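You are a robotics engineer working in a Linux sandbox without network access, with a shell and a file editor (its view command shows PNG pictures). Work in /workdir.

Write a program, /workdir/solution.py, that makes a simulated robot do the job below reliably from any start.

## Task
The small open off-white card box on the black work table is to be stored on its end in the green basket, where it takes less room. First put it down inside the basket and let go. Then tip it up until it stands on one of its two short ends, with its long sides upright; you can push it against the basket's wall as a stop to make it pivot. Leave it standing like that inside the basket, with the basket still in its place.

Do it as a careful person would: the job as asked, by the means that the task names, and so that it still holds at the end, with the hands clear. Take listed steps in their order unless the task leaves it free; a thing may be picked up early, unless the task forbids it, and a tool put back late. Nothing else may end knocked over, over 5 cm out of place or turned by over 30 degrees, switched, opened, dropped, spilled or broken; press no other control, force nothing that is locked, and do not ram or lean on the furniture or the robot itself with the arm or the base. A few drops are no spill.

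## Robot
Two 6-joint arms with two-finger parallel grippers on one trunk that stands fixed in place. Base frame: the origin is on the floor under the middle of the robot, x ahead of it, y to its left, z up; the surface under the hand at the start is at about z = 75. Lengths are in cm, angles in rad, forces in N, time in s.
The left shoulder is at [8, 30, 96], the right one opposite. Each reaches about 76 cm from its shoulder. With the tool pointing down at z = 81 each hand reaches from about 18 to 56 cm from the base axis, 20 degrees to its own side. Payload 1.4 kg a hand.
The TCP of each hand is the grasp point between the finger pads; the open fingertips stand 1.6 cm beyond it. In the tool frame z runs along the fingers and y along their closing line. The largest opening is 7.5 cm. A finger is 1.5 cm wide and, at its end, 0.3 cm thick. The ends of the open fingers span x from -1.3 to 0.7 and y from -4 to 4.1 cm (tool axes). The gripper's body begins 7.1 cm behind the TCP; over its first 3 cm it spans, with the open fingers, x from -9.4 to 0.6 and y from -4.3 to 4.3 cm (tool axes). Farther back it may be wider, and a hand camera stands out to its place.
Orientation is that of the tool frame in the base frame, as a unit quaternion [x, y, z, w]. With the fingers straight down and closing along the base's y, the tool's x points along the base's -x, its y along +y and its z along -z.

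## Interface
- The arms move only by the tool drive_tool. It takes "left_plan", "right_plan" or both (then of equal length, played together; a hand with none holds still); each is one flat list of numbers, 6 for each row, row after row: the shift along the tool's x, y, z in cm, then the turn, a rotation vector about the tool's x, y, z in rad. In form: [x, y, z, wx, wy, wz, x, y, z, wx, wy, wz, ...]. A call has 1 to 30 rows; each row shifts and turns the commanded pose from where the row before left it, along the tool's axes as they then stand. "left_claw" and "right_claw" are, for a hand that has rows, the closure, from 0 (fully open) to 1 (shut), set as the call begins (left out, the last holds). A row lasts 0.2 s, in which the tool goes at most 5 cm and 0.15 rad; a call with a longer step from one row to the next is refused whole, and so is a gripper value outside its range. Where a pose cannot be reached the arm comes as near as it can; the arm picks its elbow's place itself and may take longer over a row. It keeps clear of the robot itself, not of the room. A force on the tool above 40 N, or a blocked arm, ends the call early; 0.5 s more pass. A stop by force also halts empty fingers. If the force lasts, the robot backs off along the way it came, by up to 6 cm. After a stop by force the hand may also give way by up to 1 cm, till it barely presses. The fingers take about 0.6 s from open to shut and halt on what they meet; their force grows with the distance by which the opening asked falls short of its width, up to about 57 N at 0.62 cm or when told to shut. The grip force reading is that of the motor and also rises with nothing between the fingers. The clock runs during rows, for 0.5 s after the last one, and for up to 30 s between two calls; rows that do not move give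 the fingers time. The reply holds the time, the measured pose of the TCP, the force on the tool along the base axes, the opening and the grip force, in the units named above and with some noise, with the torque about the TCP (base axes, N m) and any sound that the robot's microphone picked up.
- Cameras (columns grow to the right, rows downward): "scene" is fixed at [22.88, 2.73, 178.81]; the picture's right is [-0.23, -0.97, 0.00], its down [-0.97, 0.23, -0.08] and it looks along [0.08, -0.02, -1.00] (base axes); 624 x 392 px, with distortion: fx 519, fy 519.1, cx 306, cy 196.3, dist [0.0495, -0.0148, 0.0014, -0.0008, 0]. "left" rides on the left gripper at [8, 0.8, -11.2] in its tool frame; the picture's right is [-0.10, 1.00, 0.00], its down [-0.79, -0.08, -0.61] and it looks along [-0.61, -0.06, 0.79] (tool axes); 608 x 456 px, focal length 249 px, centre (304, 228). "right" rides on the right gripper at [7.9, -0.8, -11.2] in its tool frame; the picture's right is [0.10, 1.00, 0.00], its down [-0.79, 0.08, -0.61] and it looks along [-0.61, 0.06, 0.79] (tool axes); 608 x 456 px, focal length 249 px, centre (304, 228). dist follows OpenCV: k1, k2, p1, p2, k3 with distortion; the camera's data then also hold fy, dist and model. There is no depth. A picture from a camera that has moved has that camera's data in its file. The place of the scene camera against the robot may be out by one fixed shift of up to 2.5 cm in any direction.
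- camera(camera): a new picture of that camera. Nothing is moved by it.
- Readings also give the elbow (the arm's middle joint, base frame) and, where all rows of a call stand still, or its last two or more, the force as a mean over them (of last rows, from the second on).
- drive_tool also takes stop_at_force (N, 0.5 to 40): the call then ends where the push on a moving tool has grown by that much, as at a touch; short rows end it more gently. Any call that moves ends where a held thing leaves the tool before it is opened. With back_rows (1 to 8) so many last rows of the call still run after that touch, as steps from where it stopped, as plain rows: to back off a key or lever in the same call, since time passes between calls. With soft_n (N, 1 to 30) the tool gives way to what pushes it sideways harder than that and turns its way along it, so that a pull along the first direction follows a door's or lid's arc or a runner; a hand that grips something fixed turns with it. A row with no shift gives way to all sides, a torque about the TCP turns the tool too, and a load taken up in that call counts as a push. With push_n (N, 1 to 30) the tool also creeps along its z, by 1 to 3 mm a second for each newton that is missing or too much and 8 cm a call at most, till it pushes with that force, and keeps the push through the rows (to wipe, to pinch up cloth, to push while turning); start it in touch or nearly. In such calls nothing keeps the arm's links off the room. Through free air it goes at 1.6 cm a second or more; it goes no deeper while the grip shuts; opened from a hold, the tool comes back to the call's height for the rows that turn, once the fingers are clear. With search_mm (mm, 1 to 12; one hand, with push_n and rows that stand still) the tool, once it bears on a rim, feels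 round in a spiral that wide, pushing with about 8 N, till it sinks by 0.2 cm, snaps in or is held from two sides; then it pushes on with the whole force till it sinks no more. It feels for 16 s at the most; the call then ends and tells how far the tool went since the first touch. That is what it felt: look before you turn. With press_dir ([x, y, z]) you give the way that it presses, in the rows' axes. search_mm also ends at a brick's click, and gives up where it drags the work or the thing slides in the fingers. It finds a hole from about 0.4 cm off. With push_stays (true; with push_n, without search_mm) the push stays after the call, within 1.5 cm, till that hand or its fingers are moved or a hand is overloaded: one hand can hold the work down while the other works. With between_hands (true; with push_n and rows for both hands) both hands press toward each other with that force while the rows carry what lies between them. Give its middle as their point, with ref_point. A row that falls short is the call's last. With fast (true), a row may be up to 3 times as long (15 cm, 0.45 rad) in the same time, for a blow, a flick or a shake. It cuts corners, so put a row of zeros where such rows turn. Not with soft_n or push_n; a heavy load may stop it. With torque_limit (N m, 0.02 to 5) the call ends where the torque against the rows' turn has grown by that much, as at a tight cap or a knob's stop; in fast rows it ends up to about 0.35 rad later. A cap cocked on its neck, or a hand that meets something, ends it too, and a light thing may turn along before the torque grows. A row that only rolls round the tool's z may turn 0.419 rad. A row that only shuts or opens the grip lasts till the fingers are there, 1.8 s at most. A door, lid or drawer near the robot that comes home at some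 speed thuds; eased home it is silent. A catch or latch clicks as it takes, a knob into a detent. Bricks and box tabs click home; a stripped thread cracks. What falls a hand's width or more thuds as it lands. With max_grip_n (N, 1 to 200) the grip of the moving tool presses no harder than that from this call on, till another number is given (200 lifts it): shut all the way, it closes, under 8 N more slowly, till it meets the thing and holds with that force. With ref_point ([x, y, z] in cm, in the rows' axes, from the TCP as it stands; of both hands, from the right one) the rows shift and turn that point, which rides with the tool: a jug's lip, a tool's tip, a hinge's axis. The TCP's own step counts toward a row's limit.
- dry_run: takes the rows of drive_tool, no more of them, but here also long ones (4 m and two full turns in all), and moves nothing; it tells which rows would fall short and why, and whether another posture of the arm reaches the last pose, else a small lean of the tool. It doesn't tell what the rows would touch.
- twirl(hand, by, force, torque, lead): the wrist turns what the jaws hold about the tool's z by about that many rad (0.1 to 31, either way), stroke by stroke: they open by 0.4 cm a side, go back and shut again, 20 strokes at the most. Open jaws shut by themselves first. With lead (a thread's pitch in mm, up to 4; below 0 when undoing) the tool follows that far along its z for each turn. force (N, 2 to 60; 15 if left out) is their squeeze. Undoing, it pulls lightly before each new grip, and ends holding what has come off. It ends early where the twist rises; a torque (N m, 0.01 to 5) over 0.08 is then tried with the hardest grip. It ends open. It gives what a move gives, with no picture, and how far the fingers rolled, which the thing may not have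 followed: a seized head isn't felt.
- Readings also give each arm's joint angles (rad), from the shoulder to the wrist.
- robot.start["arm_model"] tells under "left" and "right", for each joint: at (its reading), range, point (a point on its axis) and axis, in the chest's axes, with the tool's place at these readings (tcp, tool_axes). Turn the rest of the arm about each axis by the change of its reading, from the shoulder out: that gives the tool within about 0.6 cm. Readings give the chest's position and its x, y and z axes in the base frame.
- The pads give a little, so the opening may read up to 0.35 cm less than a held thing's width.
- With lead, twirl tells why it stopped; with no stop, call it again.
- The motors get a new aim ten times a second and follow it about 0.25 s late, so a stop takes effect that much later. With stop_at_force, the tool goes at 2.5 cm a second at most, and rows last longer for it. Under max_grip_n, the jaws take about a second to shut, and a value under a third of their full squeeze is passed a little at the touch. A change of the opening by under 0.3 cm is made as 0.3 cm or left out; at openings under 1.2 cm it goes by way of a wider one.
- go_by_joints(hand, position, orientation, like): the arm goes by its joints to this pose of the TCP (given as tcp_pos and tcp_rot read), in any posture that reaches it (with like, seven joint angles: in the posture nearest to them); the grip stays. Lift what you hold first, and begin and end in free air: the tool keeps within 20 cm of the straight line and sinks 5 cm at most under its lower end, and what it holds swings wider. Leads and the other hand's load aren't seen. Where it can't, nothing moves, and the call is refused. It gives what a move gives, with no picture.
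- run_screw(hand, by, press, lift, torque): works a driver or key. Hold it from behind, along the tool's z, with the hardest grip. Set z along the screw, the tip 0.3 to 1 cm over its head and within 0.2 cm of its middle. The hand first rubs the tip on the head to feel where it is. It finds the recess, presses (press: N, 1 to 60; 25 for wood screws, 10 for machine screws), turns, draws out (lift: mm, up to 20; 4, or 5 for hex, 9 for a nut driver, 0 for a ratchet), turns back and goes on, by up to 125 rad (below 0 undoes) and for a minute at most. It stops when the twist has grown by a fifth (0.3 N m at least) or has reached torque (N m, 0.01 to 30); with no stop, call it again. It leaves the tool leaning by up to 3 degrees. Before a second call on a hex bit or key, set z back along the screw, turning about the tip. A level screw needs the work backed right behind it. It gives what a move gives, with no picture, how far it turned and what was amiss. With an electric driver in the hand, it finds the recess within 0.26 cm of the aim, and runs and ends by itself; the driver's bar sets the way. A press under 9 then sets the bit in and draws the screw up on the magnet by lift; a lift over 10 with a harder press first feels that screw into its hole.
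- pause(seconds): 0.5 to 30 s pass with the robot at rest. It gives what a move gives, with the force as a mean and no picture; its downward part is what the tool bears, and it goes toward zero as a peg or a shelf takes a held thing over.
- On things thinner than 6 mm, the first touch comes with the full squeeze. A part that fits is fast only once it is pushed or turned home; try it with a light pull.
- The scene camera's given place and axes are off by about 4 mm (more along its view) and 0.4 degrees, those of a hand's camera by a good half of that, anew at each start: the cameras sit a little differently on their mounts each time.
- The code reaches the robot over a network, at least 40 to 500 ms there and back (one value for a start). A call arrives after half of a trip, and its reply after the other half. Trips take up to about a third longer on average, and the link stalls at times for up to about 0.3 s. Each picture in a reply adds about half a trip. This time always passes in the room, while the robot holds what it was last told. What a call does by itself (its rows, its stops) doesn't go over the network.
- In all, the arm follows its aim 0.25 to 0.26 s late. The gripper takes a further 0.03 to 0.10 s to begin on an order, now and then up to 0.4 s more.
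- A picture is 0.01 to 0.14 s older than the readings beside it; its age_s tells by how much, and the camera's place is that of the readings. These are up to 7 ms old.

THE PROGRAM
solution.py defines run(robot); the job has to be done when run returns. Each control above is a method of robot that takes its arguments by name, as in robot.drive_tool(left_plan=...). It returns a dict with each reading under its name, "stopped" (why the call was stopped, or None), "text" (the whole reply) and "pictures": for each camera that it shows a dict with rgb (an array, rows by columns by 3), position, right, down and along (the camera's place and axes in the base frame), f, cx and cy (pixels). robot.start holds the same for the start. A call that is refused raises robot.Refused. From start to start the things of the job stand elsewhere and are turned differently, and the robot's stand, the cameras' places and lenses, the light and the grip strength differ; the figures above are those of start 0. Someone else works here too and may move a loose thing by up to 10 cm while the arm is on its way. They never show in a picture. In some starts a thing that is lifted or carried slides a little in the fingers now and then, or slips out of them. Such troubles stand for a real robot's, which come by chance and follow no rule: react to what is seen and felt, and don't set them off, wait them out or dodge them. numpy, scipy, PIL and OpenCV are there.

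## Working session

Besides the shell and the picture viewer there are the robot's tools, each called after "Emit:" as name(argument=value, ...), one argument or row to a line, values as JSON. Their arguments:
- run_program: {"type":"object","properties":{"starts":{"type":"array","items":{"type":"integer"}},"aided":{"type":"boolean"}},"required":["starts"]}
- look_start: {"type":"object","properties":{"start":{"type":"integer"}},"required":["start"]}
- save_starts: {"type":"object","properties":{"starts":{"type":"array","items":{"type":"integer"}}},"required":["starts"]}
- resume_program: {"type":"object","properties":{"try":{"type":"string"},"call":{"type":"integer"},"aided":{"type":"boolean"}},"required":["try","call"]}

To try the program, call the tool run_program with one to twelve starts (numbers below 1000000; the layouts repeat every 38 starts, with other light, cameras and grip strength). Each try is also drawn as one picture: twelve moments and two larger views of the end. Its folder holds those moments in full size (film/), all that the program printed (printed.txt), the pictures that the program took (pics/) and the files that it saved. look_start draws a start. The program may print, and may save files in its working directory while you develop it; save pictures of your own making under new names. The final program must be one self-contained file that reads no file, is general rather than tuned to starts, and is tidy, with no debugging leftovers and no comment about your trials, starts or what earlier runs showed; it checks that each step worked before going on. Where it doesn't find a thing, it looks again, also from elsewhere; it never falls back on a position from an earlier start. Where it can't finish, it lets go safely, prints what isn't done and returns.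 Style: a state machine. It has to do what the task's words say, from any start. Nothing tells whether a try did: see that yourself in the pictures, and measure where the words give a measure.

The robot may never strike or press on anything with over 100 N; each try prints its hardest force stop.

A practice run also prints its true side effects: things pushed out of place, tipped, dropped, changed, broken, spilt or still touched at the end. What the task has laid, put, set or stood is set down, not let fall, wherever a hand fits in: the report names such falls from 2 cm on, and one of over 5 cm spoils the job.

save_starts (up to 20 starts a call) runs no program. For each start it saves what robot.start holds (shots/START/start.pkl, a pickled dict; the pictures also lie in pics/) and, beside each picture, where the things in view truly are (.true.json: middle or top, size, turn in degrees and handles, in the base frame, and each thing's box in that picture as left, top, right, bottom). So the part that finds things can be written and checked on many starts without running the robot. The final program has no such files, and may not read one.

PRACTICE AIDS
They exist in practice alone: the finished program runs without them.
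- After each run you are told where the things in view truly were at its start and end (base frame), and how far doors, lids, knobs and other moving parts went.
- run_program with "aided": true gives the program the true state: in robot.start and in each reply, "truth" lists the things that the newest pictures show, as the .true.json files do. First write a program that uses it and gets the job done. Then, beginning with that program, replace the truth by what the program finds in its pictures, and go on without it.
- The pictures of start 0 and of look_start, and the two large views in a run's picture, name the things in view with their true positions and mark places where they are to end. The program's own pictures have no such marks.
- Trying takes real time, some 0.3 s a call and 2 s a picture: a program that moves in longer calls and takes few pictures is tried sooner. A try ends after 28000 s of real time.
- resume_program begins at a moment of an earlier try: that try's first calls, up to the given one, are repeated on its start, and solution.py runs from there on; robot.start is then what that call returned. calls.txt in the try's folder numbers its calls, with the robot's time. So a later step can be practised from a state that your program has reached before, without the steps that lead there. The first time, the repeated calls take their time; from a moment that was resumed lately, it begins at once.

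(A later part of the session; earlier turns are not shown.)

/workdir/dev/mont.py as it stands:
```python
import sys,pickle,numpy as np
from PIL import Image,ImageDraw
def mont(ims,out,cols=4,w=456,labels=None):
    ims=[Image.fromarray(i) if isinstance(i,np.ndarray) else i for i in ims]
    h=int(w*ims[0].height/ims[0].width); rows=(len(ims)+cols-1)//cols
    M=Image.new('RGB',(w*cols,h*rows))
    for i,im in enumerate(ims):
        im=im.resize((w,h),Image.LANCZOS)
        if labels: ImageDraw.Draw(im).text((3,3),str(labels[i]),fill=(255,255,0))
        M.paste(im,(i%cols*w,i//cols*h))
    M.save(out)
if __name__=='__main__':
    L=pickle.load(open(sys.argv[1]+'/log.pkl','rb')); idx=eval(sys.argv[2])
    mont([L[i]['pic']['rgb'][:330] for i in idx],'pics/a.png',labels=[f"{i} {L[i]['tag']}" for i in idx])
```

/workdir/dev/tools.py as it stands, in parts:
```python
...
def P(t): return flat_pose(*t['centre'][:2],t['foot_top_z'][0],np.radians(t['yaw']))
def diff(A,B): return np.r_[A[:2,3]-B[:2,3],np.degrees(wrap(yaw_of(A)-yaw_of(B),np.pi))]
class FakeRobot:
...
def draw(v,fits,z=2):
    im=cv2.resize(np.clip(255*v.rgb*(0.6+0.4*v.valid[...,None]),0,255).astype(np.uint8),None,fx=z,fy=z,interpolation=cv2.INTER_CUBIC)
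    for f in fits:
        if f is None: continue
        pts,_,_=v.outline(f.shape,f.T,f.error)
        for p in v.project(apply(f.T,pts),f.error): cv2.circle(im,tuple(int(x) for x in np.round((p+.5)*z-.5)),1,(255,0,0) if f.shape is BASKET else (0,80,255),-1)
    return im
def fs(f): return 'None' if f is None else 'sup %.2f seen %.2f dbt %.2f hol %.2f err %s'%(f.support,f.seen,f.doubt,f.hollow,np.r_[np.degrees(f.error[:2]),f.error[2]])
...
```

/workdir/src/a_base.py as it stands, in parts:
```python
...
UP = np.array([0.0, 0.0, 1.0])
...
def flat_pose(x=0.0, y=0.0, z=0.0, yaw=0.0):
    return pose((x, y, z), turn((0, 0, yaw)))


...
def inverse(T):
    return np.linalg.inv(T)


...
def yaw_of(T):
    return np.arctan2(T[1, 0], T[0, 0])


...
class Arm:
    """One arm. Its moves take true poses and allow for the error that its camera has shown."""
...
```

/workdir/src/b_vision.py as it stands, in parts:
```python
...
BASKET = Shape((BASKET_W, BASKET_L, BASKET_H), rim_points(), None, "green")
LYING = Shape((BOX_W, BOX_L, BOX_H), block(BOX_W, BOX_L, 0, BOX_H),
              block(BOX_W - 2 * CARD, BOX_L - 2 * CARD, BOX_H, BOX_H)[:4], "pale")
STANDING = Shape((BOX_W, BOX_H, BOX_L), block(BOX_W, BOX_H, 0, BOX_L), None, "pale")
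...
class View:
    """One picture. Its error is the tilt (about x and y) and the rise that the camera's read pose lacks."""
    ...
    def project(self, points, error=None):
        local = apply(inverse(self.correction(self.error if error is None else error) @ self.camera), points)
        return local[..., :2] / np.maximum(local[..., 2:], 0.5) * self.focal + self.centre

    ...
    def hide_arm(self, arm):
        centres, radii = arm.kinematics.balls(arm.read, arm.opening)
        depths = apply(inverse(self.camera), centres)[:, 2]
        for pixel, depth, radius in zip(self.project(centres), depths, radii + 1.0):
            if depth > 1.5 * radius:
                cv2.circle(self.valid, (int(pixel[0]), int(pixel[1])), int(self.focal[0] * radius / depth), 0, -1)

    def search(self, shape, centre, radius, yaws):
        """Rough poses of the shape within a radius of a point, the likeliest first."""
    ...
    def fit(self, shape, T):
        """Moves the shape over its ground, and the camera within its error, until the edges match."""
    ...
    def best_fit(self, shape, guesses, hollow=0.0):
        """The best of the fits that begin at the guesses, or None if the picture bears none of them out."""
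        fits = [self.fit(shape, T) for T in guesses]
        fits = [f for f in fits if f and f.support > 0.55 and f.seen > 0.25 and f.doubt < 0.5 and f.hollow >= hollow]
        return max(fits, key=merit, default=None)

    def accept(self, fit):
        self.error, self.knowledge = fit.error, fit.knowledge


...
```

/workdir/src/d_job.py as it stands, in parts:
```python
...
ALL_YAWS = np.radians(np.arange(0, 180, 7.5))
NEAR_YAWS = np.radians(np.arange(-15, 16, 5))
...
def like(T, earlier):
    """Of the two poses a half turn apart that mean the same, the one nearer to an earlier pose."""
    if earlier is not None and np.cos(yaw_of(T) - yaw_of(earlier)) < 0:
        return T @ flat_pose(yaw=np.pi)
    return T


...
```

Emit:
run_program(
  starts=[0],
  aided=true,
)

```text
start 0: the program ran to its end; ended at 467 s after 211 calls; force stops 0; side effects: none; picture: runs/012_start0/film.png
truly, at the start (base frame, cm): small white box middle [33.5, -1.9, 76.7], turned 22.0 degrees; green basket top [39.4, -26.3, 75.4], turned 168.0 degrees; green basket middle [39.4, -26.3, 78.0], turned 168.0 degrees; cord lock button middle [55.9, -32.1, 75.4], slid to -0.0 (shut 0.0, open 0.4); finished cord lock middle [56.4, -32.6, 75.4], turned -134.0 degrees; cord lock button middle [57.3, -36.2, 75.4], slid to -0.0 (shut 0.0, open 0.4); finished cord lock middle [57.8, -35.8, 75.4], turned -51.0 degrees; finished cord lock middle [59.6, -33.4, 75.4], turned 119.0 degrees; cord lock button middle [60.2, -33.1, 75.4], slid to -0.0 (shut 0.0, open 0.4); bench scale tare button middle [58.4, -18.5, 76.9], slid to -0.0 (shut 0.0, open 0.2); finished cord lock middle [60.9, -36.8, 75.4], turned 81.0 degrees; cord lock button middle [61.5, -36.9, 75.4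], slid to -0.0 (shut 0.0, open 0.4)
truly, at the end (base frame, cm): small white box middle [36.8, -36.1, 79.9], turned -11.0 degrees; green basket top [38.9, -26.3, 75.4], turned 169.0 degrees; green basket middle [38.9, -26.3, 78.0], turned 169.0 degrees; cord lock button middle [57.3, -36.2, 75.4], slid to -0.0 (shut 0.0, open 0.4); cord lock button middle [55.9, -32.1, 75.4], slid to -0.0 (shut 0.0, open 0.4); finished cord lock middle [56.4, -32.6, 75.4], turned -134.0 degrees; finished cord lock middle [57.8, -35.8, 75.4], turned -51.0 degrees
truly, parts that move: cord lock button slides from 0 (shut) to 4 (open) mm: -0 at the start, -0 to -0 on the way, -0 at the end; bench scale tare button slides from 0 (shut) to 2 (open) mm: -0 at the start, -0 to -0 on the way, -0 at the end
hold: the left hand met something on its way down
get_behind: the box is not where it was
hold: the left hand met something on its way down
hold: the left hand met something on its way down
hold: the left hand met something on its way down
tip_up: the box is not where it was
Done: the box stands on its end in the basket.
surv plan appr pinc carr set_ plan hold ! reco surv plan hold get_ ! reco surv scan plan hold ! reco surv scan plan hold ! reco surv scan plan hold ! reco surv scan plan hold get_ tip_ ! reco surv scan plan fini
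```

```bash
cd /workdir; head -120 runs/012_start0/trace.txt | cut -c1-190
```

```text
[0] survey box None bk None
    l 9 at [ 23.65  46.3  100.82] lag [ 0.08 -0.07 -0.18] op 7.51 
    r 9 at [ 23.42 -46.24 101.05] lag [-0.17  0.11  0.05] op 7.51 
  pic 0 scene TRUE box [33.5, -1.9, 76.7] 22.0 t0 bk [39.4, -26.3, 78.0] 168.0 t0
    fit basket (38.9 -27.1 75.0 y167) sup 1.00 seen 1.00 dbt 0.09 hol 0.00 err [ 0.07 -0.01 -1.43]
    fit lying (33.2 -2.3 75.0 y22) sup 1.00 seen 1.00 dbt 0.11 hol 1.00 err [ 0.06 -0.02 -1.48]
[3] plan box (33.2 -2.3 75.0 y22) bk (38.9 -27.1 75.0 y167)
[3] approach box (33.2 -2.3 75.0 y22) bk (38.9 -27.1 75.0 y167)
    r 27 at [31.38  1.21 87.24] lag [ 0.01 -0.23  0.34] op 3.92 
  pic 1 right TRUE box [33.5, -1.9, 76.7] 22.0 t0 bk [39.4, -26.3, 78.0] 168.0 t0
    fit lying (33.0 -1.6 75.0 y19) sup 1.00 seen 0.93 dbt 0.03 hol 0.84 err [-0.4  -0.1  -0.22]
[5] pinch box (33.0 -1.6 75.0 y19) bk (38.9 -27.1 75.0 y167)
    r 5 at [31.62  2.17 83.24] lag [ 0.27 -0.07  0.62] op 3.92 
    r 1 at [31.48  2.25 82.6 ] lag [ 0.38 -0.06  0.54] op 3.92 
  pic 2 right TRUE box [33.5, -1.9, 76.7] 22.0 t0 bk [39.4, -26.3, 78.0] 168.0 t0
    fit lying (32.9 -1.5 75.0 y19) sup 1.00 seen 0.90 dbt 0.02 hol 0.87 err [-0.63 -0.18 -0.21]
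    r 1 at [31.51  2.26 82.2 ] lag [ 0.22 -0.04  0.59] op 3.92 
    r 1 at [31.4   2.41 81.7 ] lag [0.31 0.07 0.62] op 3.92 
    r 6 at [31.29  2.45 78.14] lag [0.31 0.22 0.65] op 3.92 
    r 7 at [31.2   2.41 77.93] lag [0.22 0.18 0.44] op 0.26 
    r 10 at [30.85  1.83 86.46] lag [-0.13 -0.4  -0.83] op 0.26 
  pic 3 right TRUE box [33.0, -2.1, 85.2] 22.0 t2 bk [39.4, -26.3, 78.0] 168.0 t0
    fit lying (32.5 -1.9 82.6 y19) sup 1.00 seen 0.73 dbt 0.02 hol 0.92 err [ 0.89 -0.4  -1.16]
    held shift [0.07 0.03 0.21] rot [-0.71  0.67 -0.04]
[14] carry box (32.9 -1.5 75.0 y19) bk (38.9 -27.1 75.0 y167)
    r 23 at [ 38.06 -30.19  87.5 ] lag [ 0.12 -0.05 -0.3 ] op 0.26 
  pic 4 right TRUE box [37.6, -34.3, 86.6] -9.0 t1 bk [39.4, -26.3, 78.0] 168.0 t0
    fit lying (37.5 -34.3 84.8 y-13) sup 1.00 seen 0.73 dbt 0.02 hol 1.00 err [-0.49  0.08 -0.03]
    held shift [0.04 0.04 0.2 ] rot [-0.22  0.7  -0.02]
    fit basket (39.9 -26.3 75.0 y164) sup 1.00 seen 0.69 dbt 0.03 hol 0.00 err [-0.31 -0.4  -0.07]
[16] set_down box (32.9 -1.5 75.0 y19) bk (39.9 -26.3 75.0 y164)
    r 3 at [ 38.79 -29.6   85.66] lag [ 0.14 -0.29  0.48] op 0.26 
    r 1 at [ 38.71 -29.31  85.19] lag [ 0.18 -0.26  0.43] op 0.26 
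    r 9 at [ 38.71 -29.29  79.34] lag [ 0.24 -0.24  0.39] op 0.26 
    r 7 at [ 38.81 -29.26  77.92] lag [ 0.34 -0.21  0.97] op 0.26 
    r 7 at [ 38.72 -29.22  77.29] lag [ 0.25 -0.17  0.34] op 1.45 
    r 12 at [ 38.04 -29.19  87.47] lag [-0.43 -0.14 -0.48] op 1.45 
  pic 5 right TRUE box [38.1, -33.5, 77.1] -12.0 t0 bk [39.4, -26.3, 78.0] 168.0 t0
    fit basket (39.8 -26.2 75.0 y164) sup 1.00 seen 0.89 dbt 0.02 hol 0.00 err [-0.45 -0.46 -0.07]
    fit lying (39.0 -33.6 75.4 y165) sup 0.87 seen 0.91 dbt 0.04 hol 0.55 err [-0.59 -0.4  -0.05]
[23] plan box (39.0 -33.6 75.4 y-15) bk (39.8 -26.2 75.0 y164)
[23] hold box (39.0 -33.6 75.4 y-15) bk (39.8 -26.2 75.0 y164)
    r 1 at [ 38.39 -29.36  87.94] lag [-0.17  0.16 -0.06] op 3.97 
    l 40 at [ 39.62 -17.78  87.36] lag [0.1  0.1  0.69] op 0.0 
  pic 6 left TRUE box [38.1, -33.5, 77.1] -12.0 t0 bk [39.4, -26.3, 78.0] 168.0 t0
    fit basket (38.2 -28.0 75.0 y166) sup 0.94 seen 0.87 dbt 0.02 hol 0.00 err [ 2.01  2.78 -0.72]
    l 4 at [ 37.71 -19.64  83.71] lag [-0.    0.09 -0.68] op 0.0 
    l 1 at [ 37.64 -19.62  84.04] lag [-0.07  0.19 -0.97] op 0.0 
    l 1 at [ 37.71 -19.7   84.44] lag [-0.07  0.21 -0.89] op 0.0 
    l 9 at [ 37.95 -20.21  80.55] lag [ 0.17 -0.27  1.06] op 0.0 
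  !! Setback('the left hand met something on its way down')
[31] recover box (39.0 -33.6 75.4 y-15) bk (38.2 -28.0 75.0 y166)
    l 8 at [ 37.63 -19.77  85.84] lag [-0.15  0.17 -1.16] op 0.0 
[32] survey box (39.0 -33.6 75.4 y-15) bk (38.2 -28.0 75.0 y166)
    l 42 at [ 23.76  46.4  100.9 ] lag [ 0.19  0.03 -0.1 ] op 0.0 
    r 11 at [ 23.67 -46.3  100.55] lag [ 0.08  0.05 -0.45] op 3.97 
  pic 7 scene TRUE box [38.1, -33.5, 77.1] -12.0 t0 bk [39.4, -26.3, 78.0] 168.0 t0
    fit basket (38.9 -27.1 75.0 y167) sup 1.00 seen 1.00 dbt 0.09 hol 0.00 err [ 0.07 -0.01 -1.43]
    fit lying (37.6 -34.4 75.4 y167) sup 0.59 seen 1.00 dbt 0.14 hol 0.79 err [ 0.07 -0.01 -1.42]
    fit standing None
[36] plan box (37.6 -34.4 75.4 y-13) bk (38.9 -27.1 75.0 y167)
[36] hold box (37.6 -34.4 75.4 y-13) bk (38.9 -27.1 75.0 y167)
    r 11 at [ 37.42 -30.72  88.23] lag [-0.42 -0.19  0.23] op 3.97 
    l 41 at [ 38.31 -18.66  87.43] lag [0.   0.11 0.76] op 0.0 
  pic 8 left TRUE box [38.1, -33.5, 77.1] -12.0 t0 bk [39.4, -26.3, 78.0] 168.0 t0
    fit basket (38.3 -28.1 75.0 y166) sup 0.92 seen 0.83 dbt 0.02 hol 0.00 err [ 2.17  2.71 -0.75]
    l 3 at [ 37.73 -19.52  83.95] lag [-0.08  0.18 -0.47] op 0.0 
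    l 1 at [ 37.83 -19.74  84.49] lag [-0.05  0.12 -0.35] op 0.0 
    l 9 at [ 38.03 -20.14  80.02] lag [ 0.16 -0.32  1.05] op 0.0 
    l 2 at [ 37.83 -19.8   78.73] lag [ 0.16 -0.38  1.02] op 0.0 
    l 9 at [ 38.54 -20.76  77.89] lag [ 0.87 -1.34  3.38] op 0.0 
[45] get_behind box (37.6 -34.4 75.4 y-13) bk (38.3 -28.1 75.0 y166)
  pic 9 scene TRUE box [38.7, -34.6, 77.1] -13.0 t0 bk [40.0, -27.3, 78.0] 167.0 t0
    fit basket None
  pic 10 right TRUE box [38.7, -34.6, 77.1] -13.0 t0 bk [40.0, -27.3, 78.0] 167.0 t0
    fit basket (40.5 -27.4 75.0 y164) sup 0.99 seen 0.55 dbt 0.03 hol 0.00 err [-0.3  -0.18  0.04]
    fit lying None
    fit standing None
  !! Setback('the box is not where it was')
[47] recover box (37.6 -34.4 75.4 y-13) bk (40.5 -27.4 75.0 y164)
    l 13 at [ 37.54 -19.26  85.9 ] lag [-0.13  0.16 -1.1 ] op 0.0 
[48] survey box (37.6 -34.4 75.4 y-13) bk (40.5 -27.4 75.0 y164)
    l 41 at [ 23.78  46.42 100.78] lag [ 0.21  0.05 -0.22] op 0.0 
    r 11 at [ 23.55 -46.4  100.47] lag [-0.04 -0.05 -0.53] op 3.97 
  pic 11 scene TRUE box [38.2, -33.4, 77.1] -11.0 t0 bk [39.3, -26.1, 78.0] 169.0 t0
    fit basket (38.8 -27.0 75.0 y168) sup 1.00 seen 1.00 dbt 0.09 hol 0.00 err [ 0.07 -0.01 -1.47]
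    fit lying None
    fit standing None
[52] scan box (37.6 -34.4 75.4 y-13) bk (38.8 -27.0 75.0 y168)
    l 21 at [33.46  6.95 96.41] lag [-0.08  0.13  0.41] op 0.0 
  pic 12 left TRUE box [38.2, -33.4, 77.1] -11.0 t0 bk [39.3, -26.1, 78.0] 169.0 t0
    fit basket (48.5 -20.4 75.0 y75) sup 0.76 seen 0.44 dbt 0.41 hol 0.00 err [0.   0.44 0.01]
    fit lying None
    fit standing None
    l 5 at [43.69  3.85 96.44] lag [-0.28 -0.19  0.44] op 0.0 
  pic 13 left TRUE box [38.2, -33.4, 77.1] -11.0 t0 bk [39.3, -26.1, 78.0] 169.0 t0
    fit basket None
    fit lying None
    fit standing None
    l 9 at [49.78 25.41 95.53] lag [-0.01 -0.21 -0.47] op 0.0 
  pic 14 left TRUE box [38.2, -33.4, 77.1] -11.0 t0 bk [39.3, -26.1, 78.0] 169.0 t0
    fit basket None
    fit lying None
    fit standing None
    l 6 at [37.84 32.96 95.7 ] lag [-0.01 -0.25 -0.3 ] op 0.0 
  pic 15 left TRUE box [38.2, -33.4, 77.1] -11.0 t0 bk [39.3, -26.1, 78.0] 169.0 t0
    fit basket None
    fit lying None
    fit standing None
    l 9 at [ 23.71  46.52 100.74] lag [ 0.14  0.15 -0.26] op 0.0 
    r 21 at [33.39 -7.04 96.09] lag [-0.18 -0.24  0.09] op 3.97 
  pic 16 right TRUE box [38.2, -33.4, 77.1] -11.0 t0 bk [39.3, -26.1, 78.0] 169.0 t0
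    fit basket (38.2 -26.3 75.0 y165) sup 1.00 seen 0.28 dbt 0.07 hol 0.00 err [-1.28 -0.65  0.08]
    fit lying None
    fit standing None
    r 5 at [43.73 -4.06 96.32] lag [-0.27 -0.05  0.32] op 3.97 
  pic 17 right TRUE box [38.2, -33.4, 77.1] -11.0 t0 bk [39.3, -26.1, 78.0] 169.0 t0
    fit basket None
    fit lying None
    fit standing None
```

```bash
cd /workdir; cat >> dev/tools.py <<'EOF'
class FakeArm(Arm):
    def __init__(s,start,name,state):
        Arm.__init__(s,FakeRobot(start),name); s.read,s.opening,s.held=state
def load(run):
    return pickle.load(open(glob.glob(f'runs/{run:03d}_*')[0]+'/log.pkl','rb'))
def logview(L,i):
    e=L['log'][i]; A={n:FakeArm(L['start'],n,st) for n,st in e['arms'].items()}
    v=View(e['pic'],A.get(e['cam']))
    for n,a in A.items():
        if n!=e['cam']: v.hide_arm(a)
    return e,v,A
def crop(im,c,w,h):
    x0,y0=int(c[0]-w/2),int(c[1]-h/2)
    return cv2.copyMakeBorder(im,1000,1000,1000,1000,0)[y0+1000:y0+1000+h,x0+1000:x0+1000+w]
EOF
cat > dev/show.py <<'EOF'
from tools import *
ims=[];lab=[]
for run,i in eval(sys.argv[1]):
    L=load(run); e,v,A=logview(L,i)
    tb=e['truth'].get('small'); S=P(e['truth']['green']) if tb else e['basket']; B=P(tb) if tb else e['box']
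    shape=STANDING if tb and tb['tilt']>80 else LYING
    if shape is STANDING: B=flat_pose(*B[:3,3],yaw_of(S))
    f=v.best_fit(BASKET,[S]+v.search(BASKET,S[:3,3],6,yaw_of(S)+NEAR_YAWS)[:2])
    if f: v.accept(f); B=like(f.T,S)@inverse(S)@B; v.basket=f.T
    g=v.fit(shape,B); c=v.search(shape,B[:3,3],12,ALL_YAWS)
    print(run,i,e['state'],fs(f),'|',fs(g),g and diff(g.T,B),'search',[diff(T,B).round(0).tolist() for T in c[:3]])
    z=5 if e['cam']=='scene' else 2
    ims.append(crop(draw(v,[f,g],z),v.project(B[:3,3]+UP*2)*z,600,450)); lab.append((run,i,e['state'],e['cam']))
mont(ims,'pics/a.png',cols=3,w=600,labels=lab)
EOF
grep -n "tip_up" -A28 runs/012_start0/trace.txt | cut -c1-200; python3 dev/show.py "[(12,i) for i in (5,7,10,11,16,9)]"
```

```text
338:[173] tip_up box (38.7 -34.4 75.4 y-15) bk (40.5 -27.3 75.0 y-15)
339-    r 9 at [ 38.95 -33.59  78.34] lag [ 0.51  0.61 -0.06] op 3.97 tip [0.51 8.05 1.48] box [0.36 4.09 1.8 ] t0 y-12.0 bk [40.1, -27.4, 78.0] 168.0
340-    r 6 at [ 38.61 -33.97  79.72] lag [ 0.28  0.62 -0.68] op 3.97 tip [0.27 7.59 2.86] box [0.1  3.83 2.4 ] t9 y-11.0 bk [40.1, -27.5, 78.0] 168.0
341-    r 5 at [ 38.43 -34.2   81.45] lag [ 0.18  0.68 -0.75] op 3.97 tip [0.16 7.32 4.58] box [-0.01  3.91  3.2 ] t20 y-12.0 bk [40.0, -27.6, 78.0] 168.0
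342-    r 5 at [ 38.38 -34.68  83.12] lag [ 0.28  0.78 -0.58] op 3.97 tip [0.23 6.85 6.26] box [0.01 3.81 4.1 ] t31 y-12.0 bk [40.0, -27.6, 78.0] 168.0
343-    r 2 at [ 38.28 -35.06  83.73] lag [ 0.32  0.88 -0.57] op 3.97 tip [0.23 6.47 6.89] box [0.08 3.69 4.4 ] t36 y-12.0 bk [40.0, -27.7, 78.0] 167.0
344-    r 2 at [ 38.17 -35.44  84.38] lag [ 0.34  0.98 -0.42] op 3.97 tip [0.24 6.08 7.55] box [0.11 3.6  4.8 ] t40 y-12.0 bk [40.0, -27.8, 78.0] 167.0
345-    r 2 at [ 37.91 -36.33  84.79] lag [ 0.26  0.76 -0.31] op 3.97 tip [0.22 5.15 7.95] box [-0.01  3.67  4.2 ] t43 y-13.0 bk [40.0, -27.8, 78.0] 167.0
346-    r 2 at [ 37.83 -36.68  84.99] lag [ 0.37  1.09 -0.31] op 3.97 tip [0.24 4.8  8.17] box [0.01 3.57 4.3 ] t47 y-13.0 bk [40.0, -27.8, 78.0] 167.0
347-    r 3 at [ 37.74 -37.33  85.28] lag [ 0.49  1.21 -0.02] op 3.97 tip [0.31 4.17 8.47] box [-0.04  3.36  4.4 ] t53 y-13.0 bk [40.0, -27.8, 78.0] 167.0
348-    r 3 at [ 37.63 -37.65  85.32] lag [0.59 1.66 0.12] op 4.0 tip [0.3  3.86 8.55] box [-0.04  3.36  4.5 ] t55 y-13.0 bk [40.0, -27.9, 78.0] 167.0
349-    r 3 at [ 37.5  -38.16  85.35] lag [0.67 1.92 0.35] op 4.0 tip [0.31 3.35 8.61] box [0.   3.16 4.5 ] t58 y-13.0 bk [39.9, -28.0, 78.0] 167.0
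350-    r 3 at [ 37.3  -38.85  85.44] lag [0.71 2.1  0.64] op 4.0 tip [0.3  2.64 8.72] box [-0.05  2.94  4.5 ] t64 y-13.0 bk [39.9, -28.0, 78.0] 167.0
351-    r 6 at [ 36.82 -40.1   86.66] lag [ 0.1   0.37 -0.74] op 3.97 tip [0.15 1.2  9.78] box [-0.13  2.41  4.5 ] t76 y-13.0 bk [39.9, -28.0, 78.0] 167.0
352-    r 5 at [ 37.4  -38.39  90.18] lag [ 0.1  -0.04 -0.72] op 3.97 tip [ 0.24  3.   13.3 ] box [-0.06  2.53  4.5 ] t76 y-13.0 bk [39.9, -28.1, 78.0] 167.0
353-    l 13 at [ 37.16 -19.25  86.09] lag [-0.03  0.06 -0.91] op 0.0 
354-  pic 53 right TRUE box [36.8, -36.1, 79.9] -11.0 t77 bk [38.9, -26.3, 78.0] 169.0 t0
355-    fit basket (39.8 -26.2 75.0 y-14) sup 0.99 seen 0.79 dbt 0.03 hol 0.00 err [-0.09 -0.51 -0.03]
356-    fit lying None
357-    fit standing None
358-  !! Setback('the box is not where it was')
359-[189] recover box (38.3 -36.0 75.4 y-15) bk (39.8 -26.2 75.0 y-14)
360-[189] survey box (38.3 -36.0 75.4 y-15) bk (39.8 -26.2 75.0 y-14)
361-    l 41 at [ 24.04  46.44 100.82] lag [ 0.47  0.07 -0.18] op 0.0 
362-    r 8 at [ 23.85 -46.45 100.46] lag [ 0.26 -0.1  -0.54] op 3.97 
363-  pic 54 scene TRUE box [36.8, -36.1, 79.9] -11.0 t77 bk [38.9, -26.3, 78.0] 169.0 t0
364-    fit basket (38.4 -27.1 75.0 y168) sup 1.00 seen 1.00 dbt 0.09 hol 0.00 err [ 0.07 -0.01 -1.46]
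365-    fit lying None
366-    fit standing None
12 5 set_down sup 1.00 seen 0.89 dbt 0.02 hol 0.00 err [-0.45 -0.46 -0.07] | sup 0.72 seen 0.92 dbt 0.08 hol 0.53 err [-0.59 -0.4  -0.05] [ 0.37 -0.17  0.08] search [[-0.0, -0.0, 1.0], [0.0, -1.0, -22.0], [1.0, -0.0, 23.0]]
12 7 survey sup 1.00 seen 1.00 dbt 0.09 hol 0.00 err [ 0.07 -0.01 -1.43] | sup 0.59 seen 1.00 dbt 0.14 hol 0.79 err [ 0.07 -0.01 -1.42] [ 0.06 -0.1  -0.17] search [[-0.0, 0.0, -2.0], [0.0, 0.0, 20.0], [0.0, -0.0, -25.0]]
12 10 get_behind sup 0.99 seen 0.55 dbt 0.03 hol 0.00 err [-0.3  -0.17  0.05] | sup 0.73 seen 0.88 dbt 0.05 hol 0.37 err [-0.3  -0.11  0.06] [ 0.93 -0.21  0.2 ] search [[-0.0, 0.0, 1.0], [0.0, 0.0, 24.0], [0.0, -0.0, -21.0]]
12 11 survey sup 1.00 seen 1.00 dbt 0.09 hol 0.00 err [ 0.07 -0.01 -1.47] | sup 0.51 seen 1.00 dbt 0.15 hol 0.82 err [ 0.07 -0.01 -1.46] [-0.04 -0.04 -0.37] search [[-0.0, 0.0, -3.0], [0.0, 0.0, 19.0], [-0.0, -0.0, -26.0]]
12 16 scan sup 1.00 seen 0.28 dbt 0.07 hol 0.00 err [-1.28 -0.65  0.08] | None None search [[8.0, 8.0, 15.0], [7.0, 7.0, -15.0], [9.0, 8.0, 37.0]]
12 9 get_behind None | None None search [[1.0, 1.0, -70.0], [0.0, -0.0, 20.0], [-1.0, -1.0, -2.0]]
```

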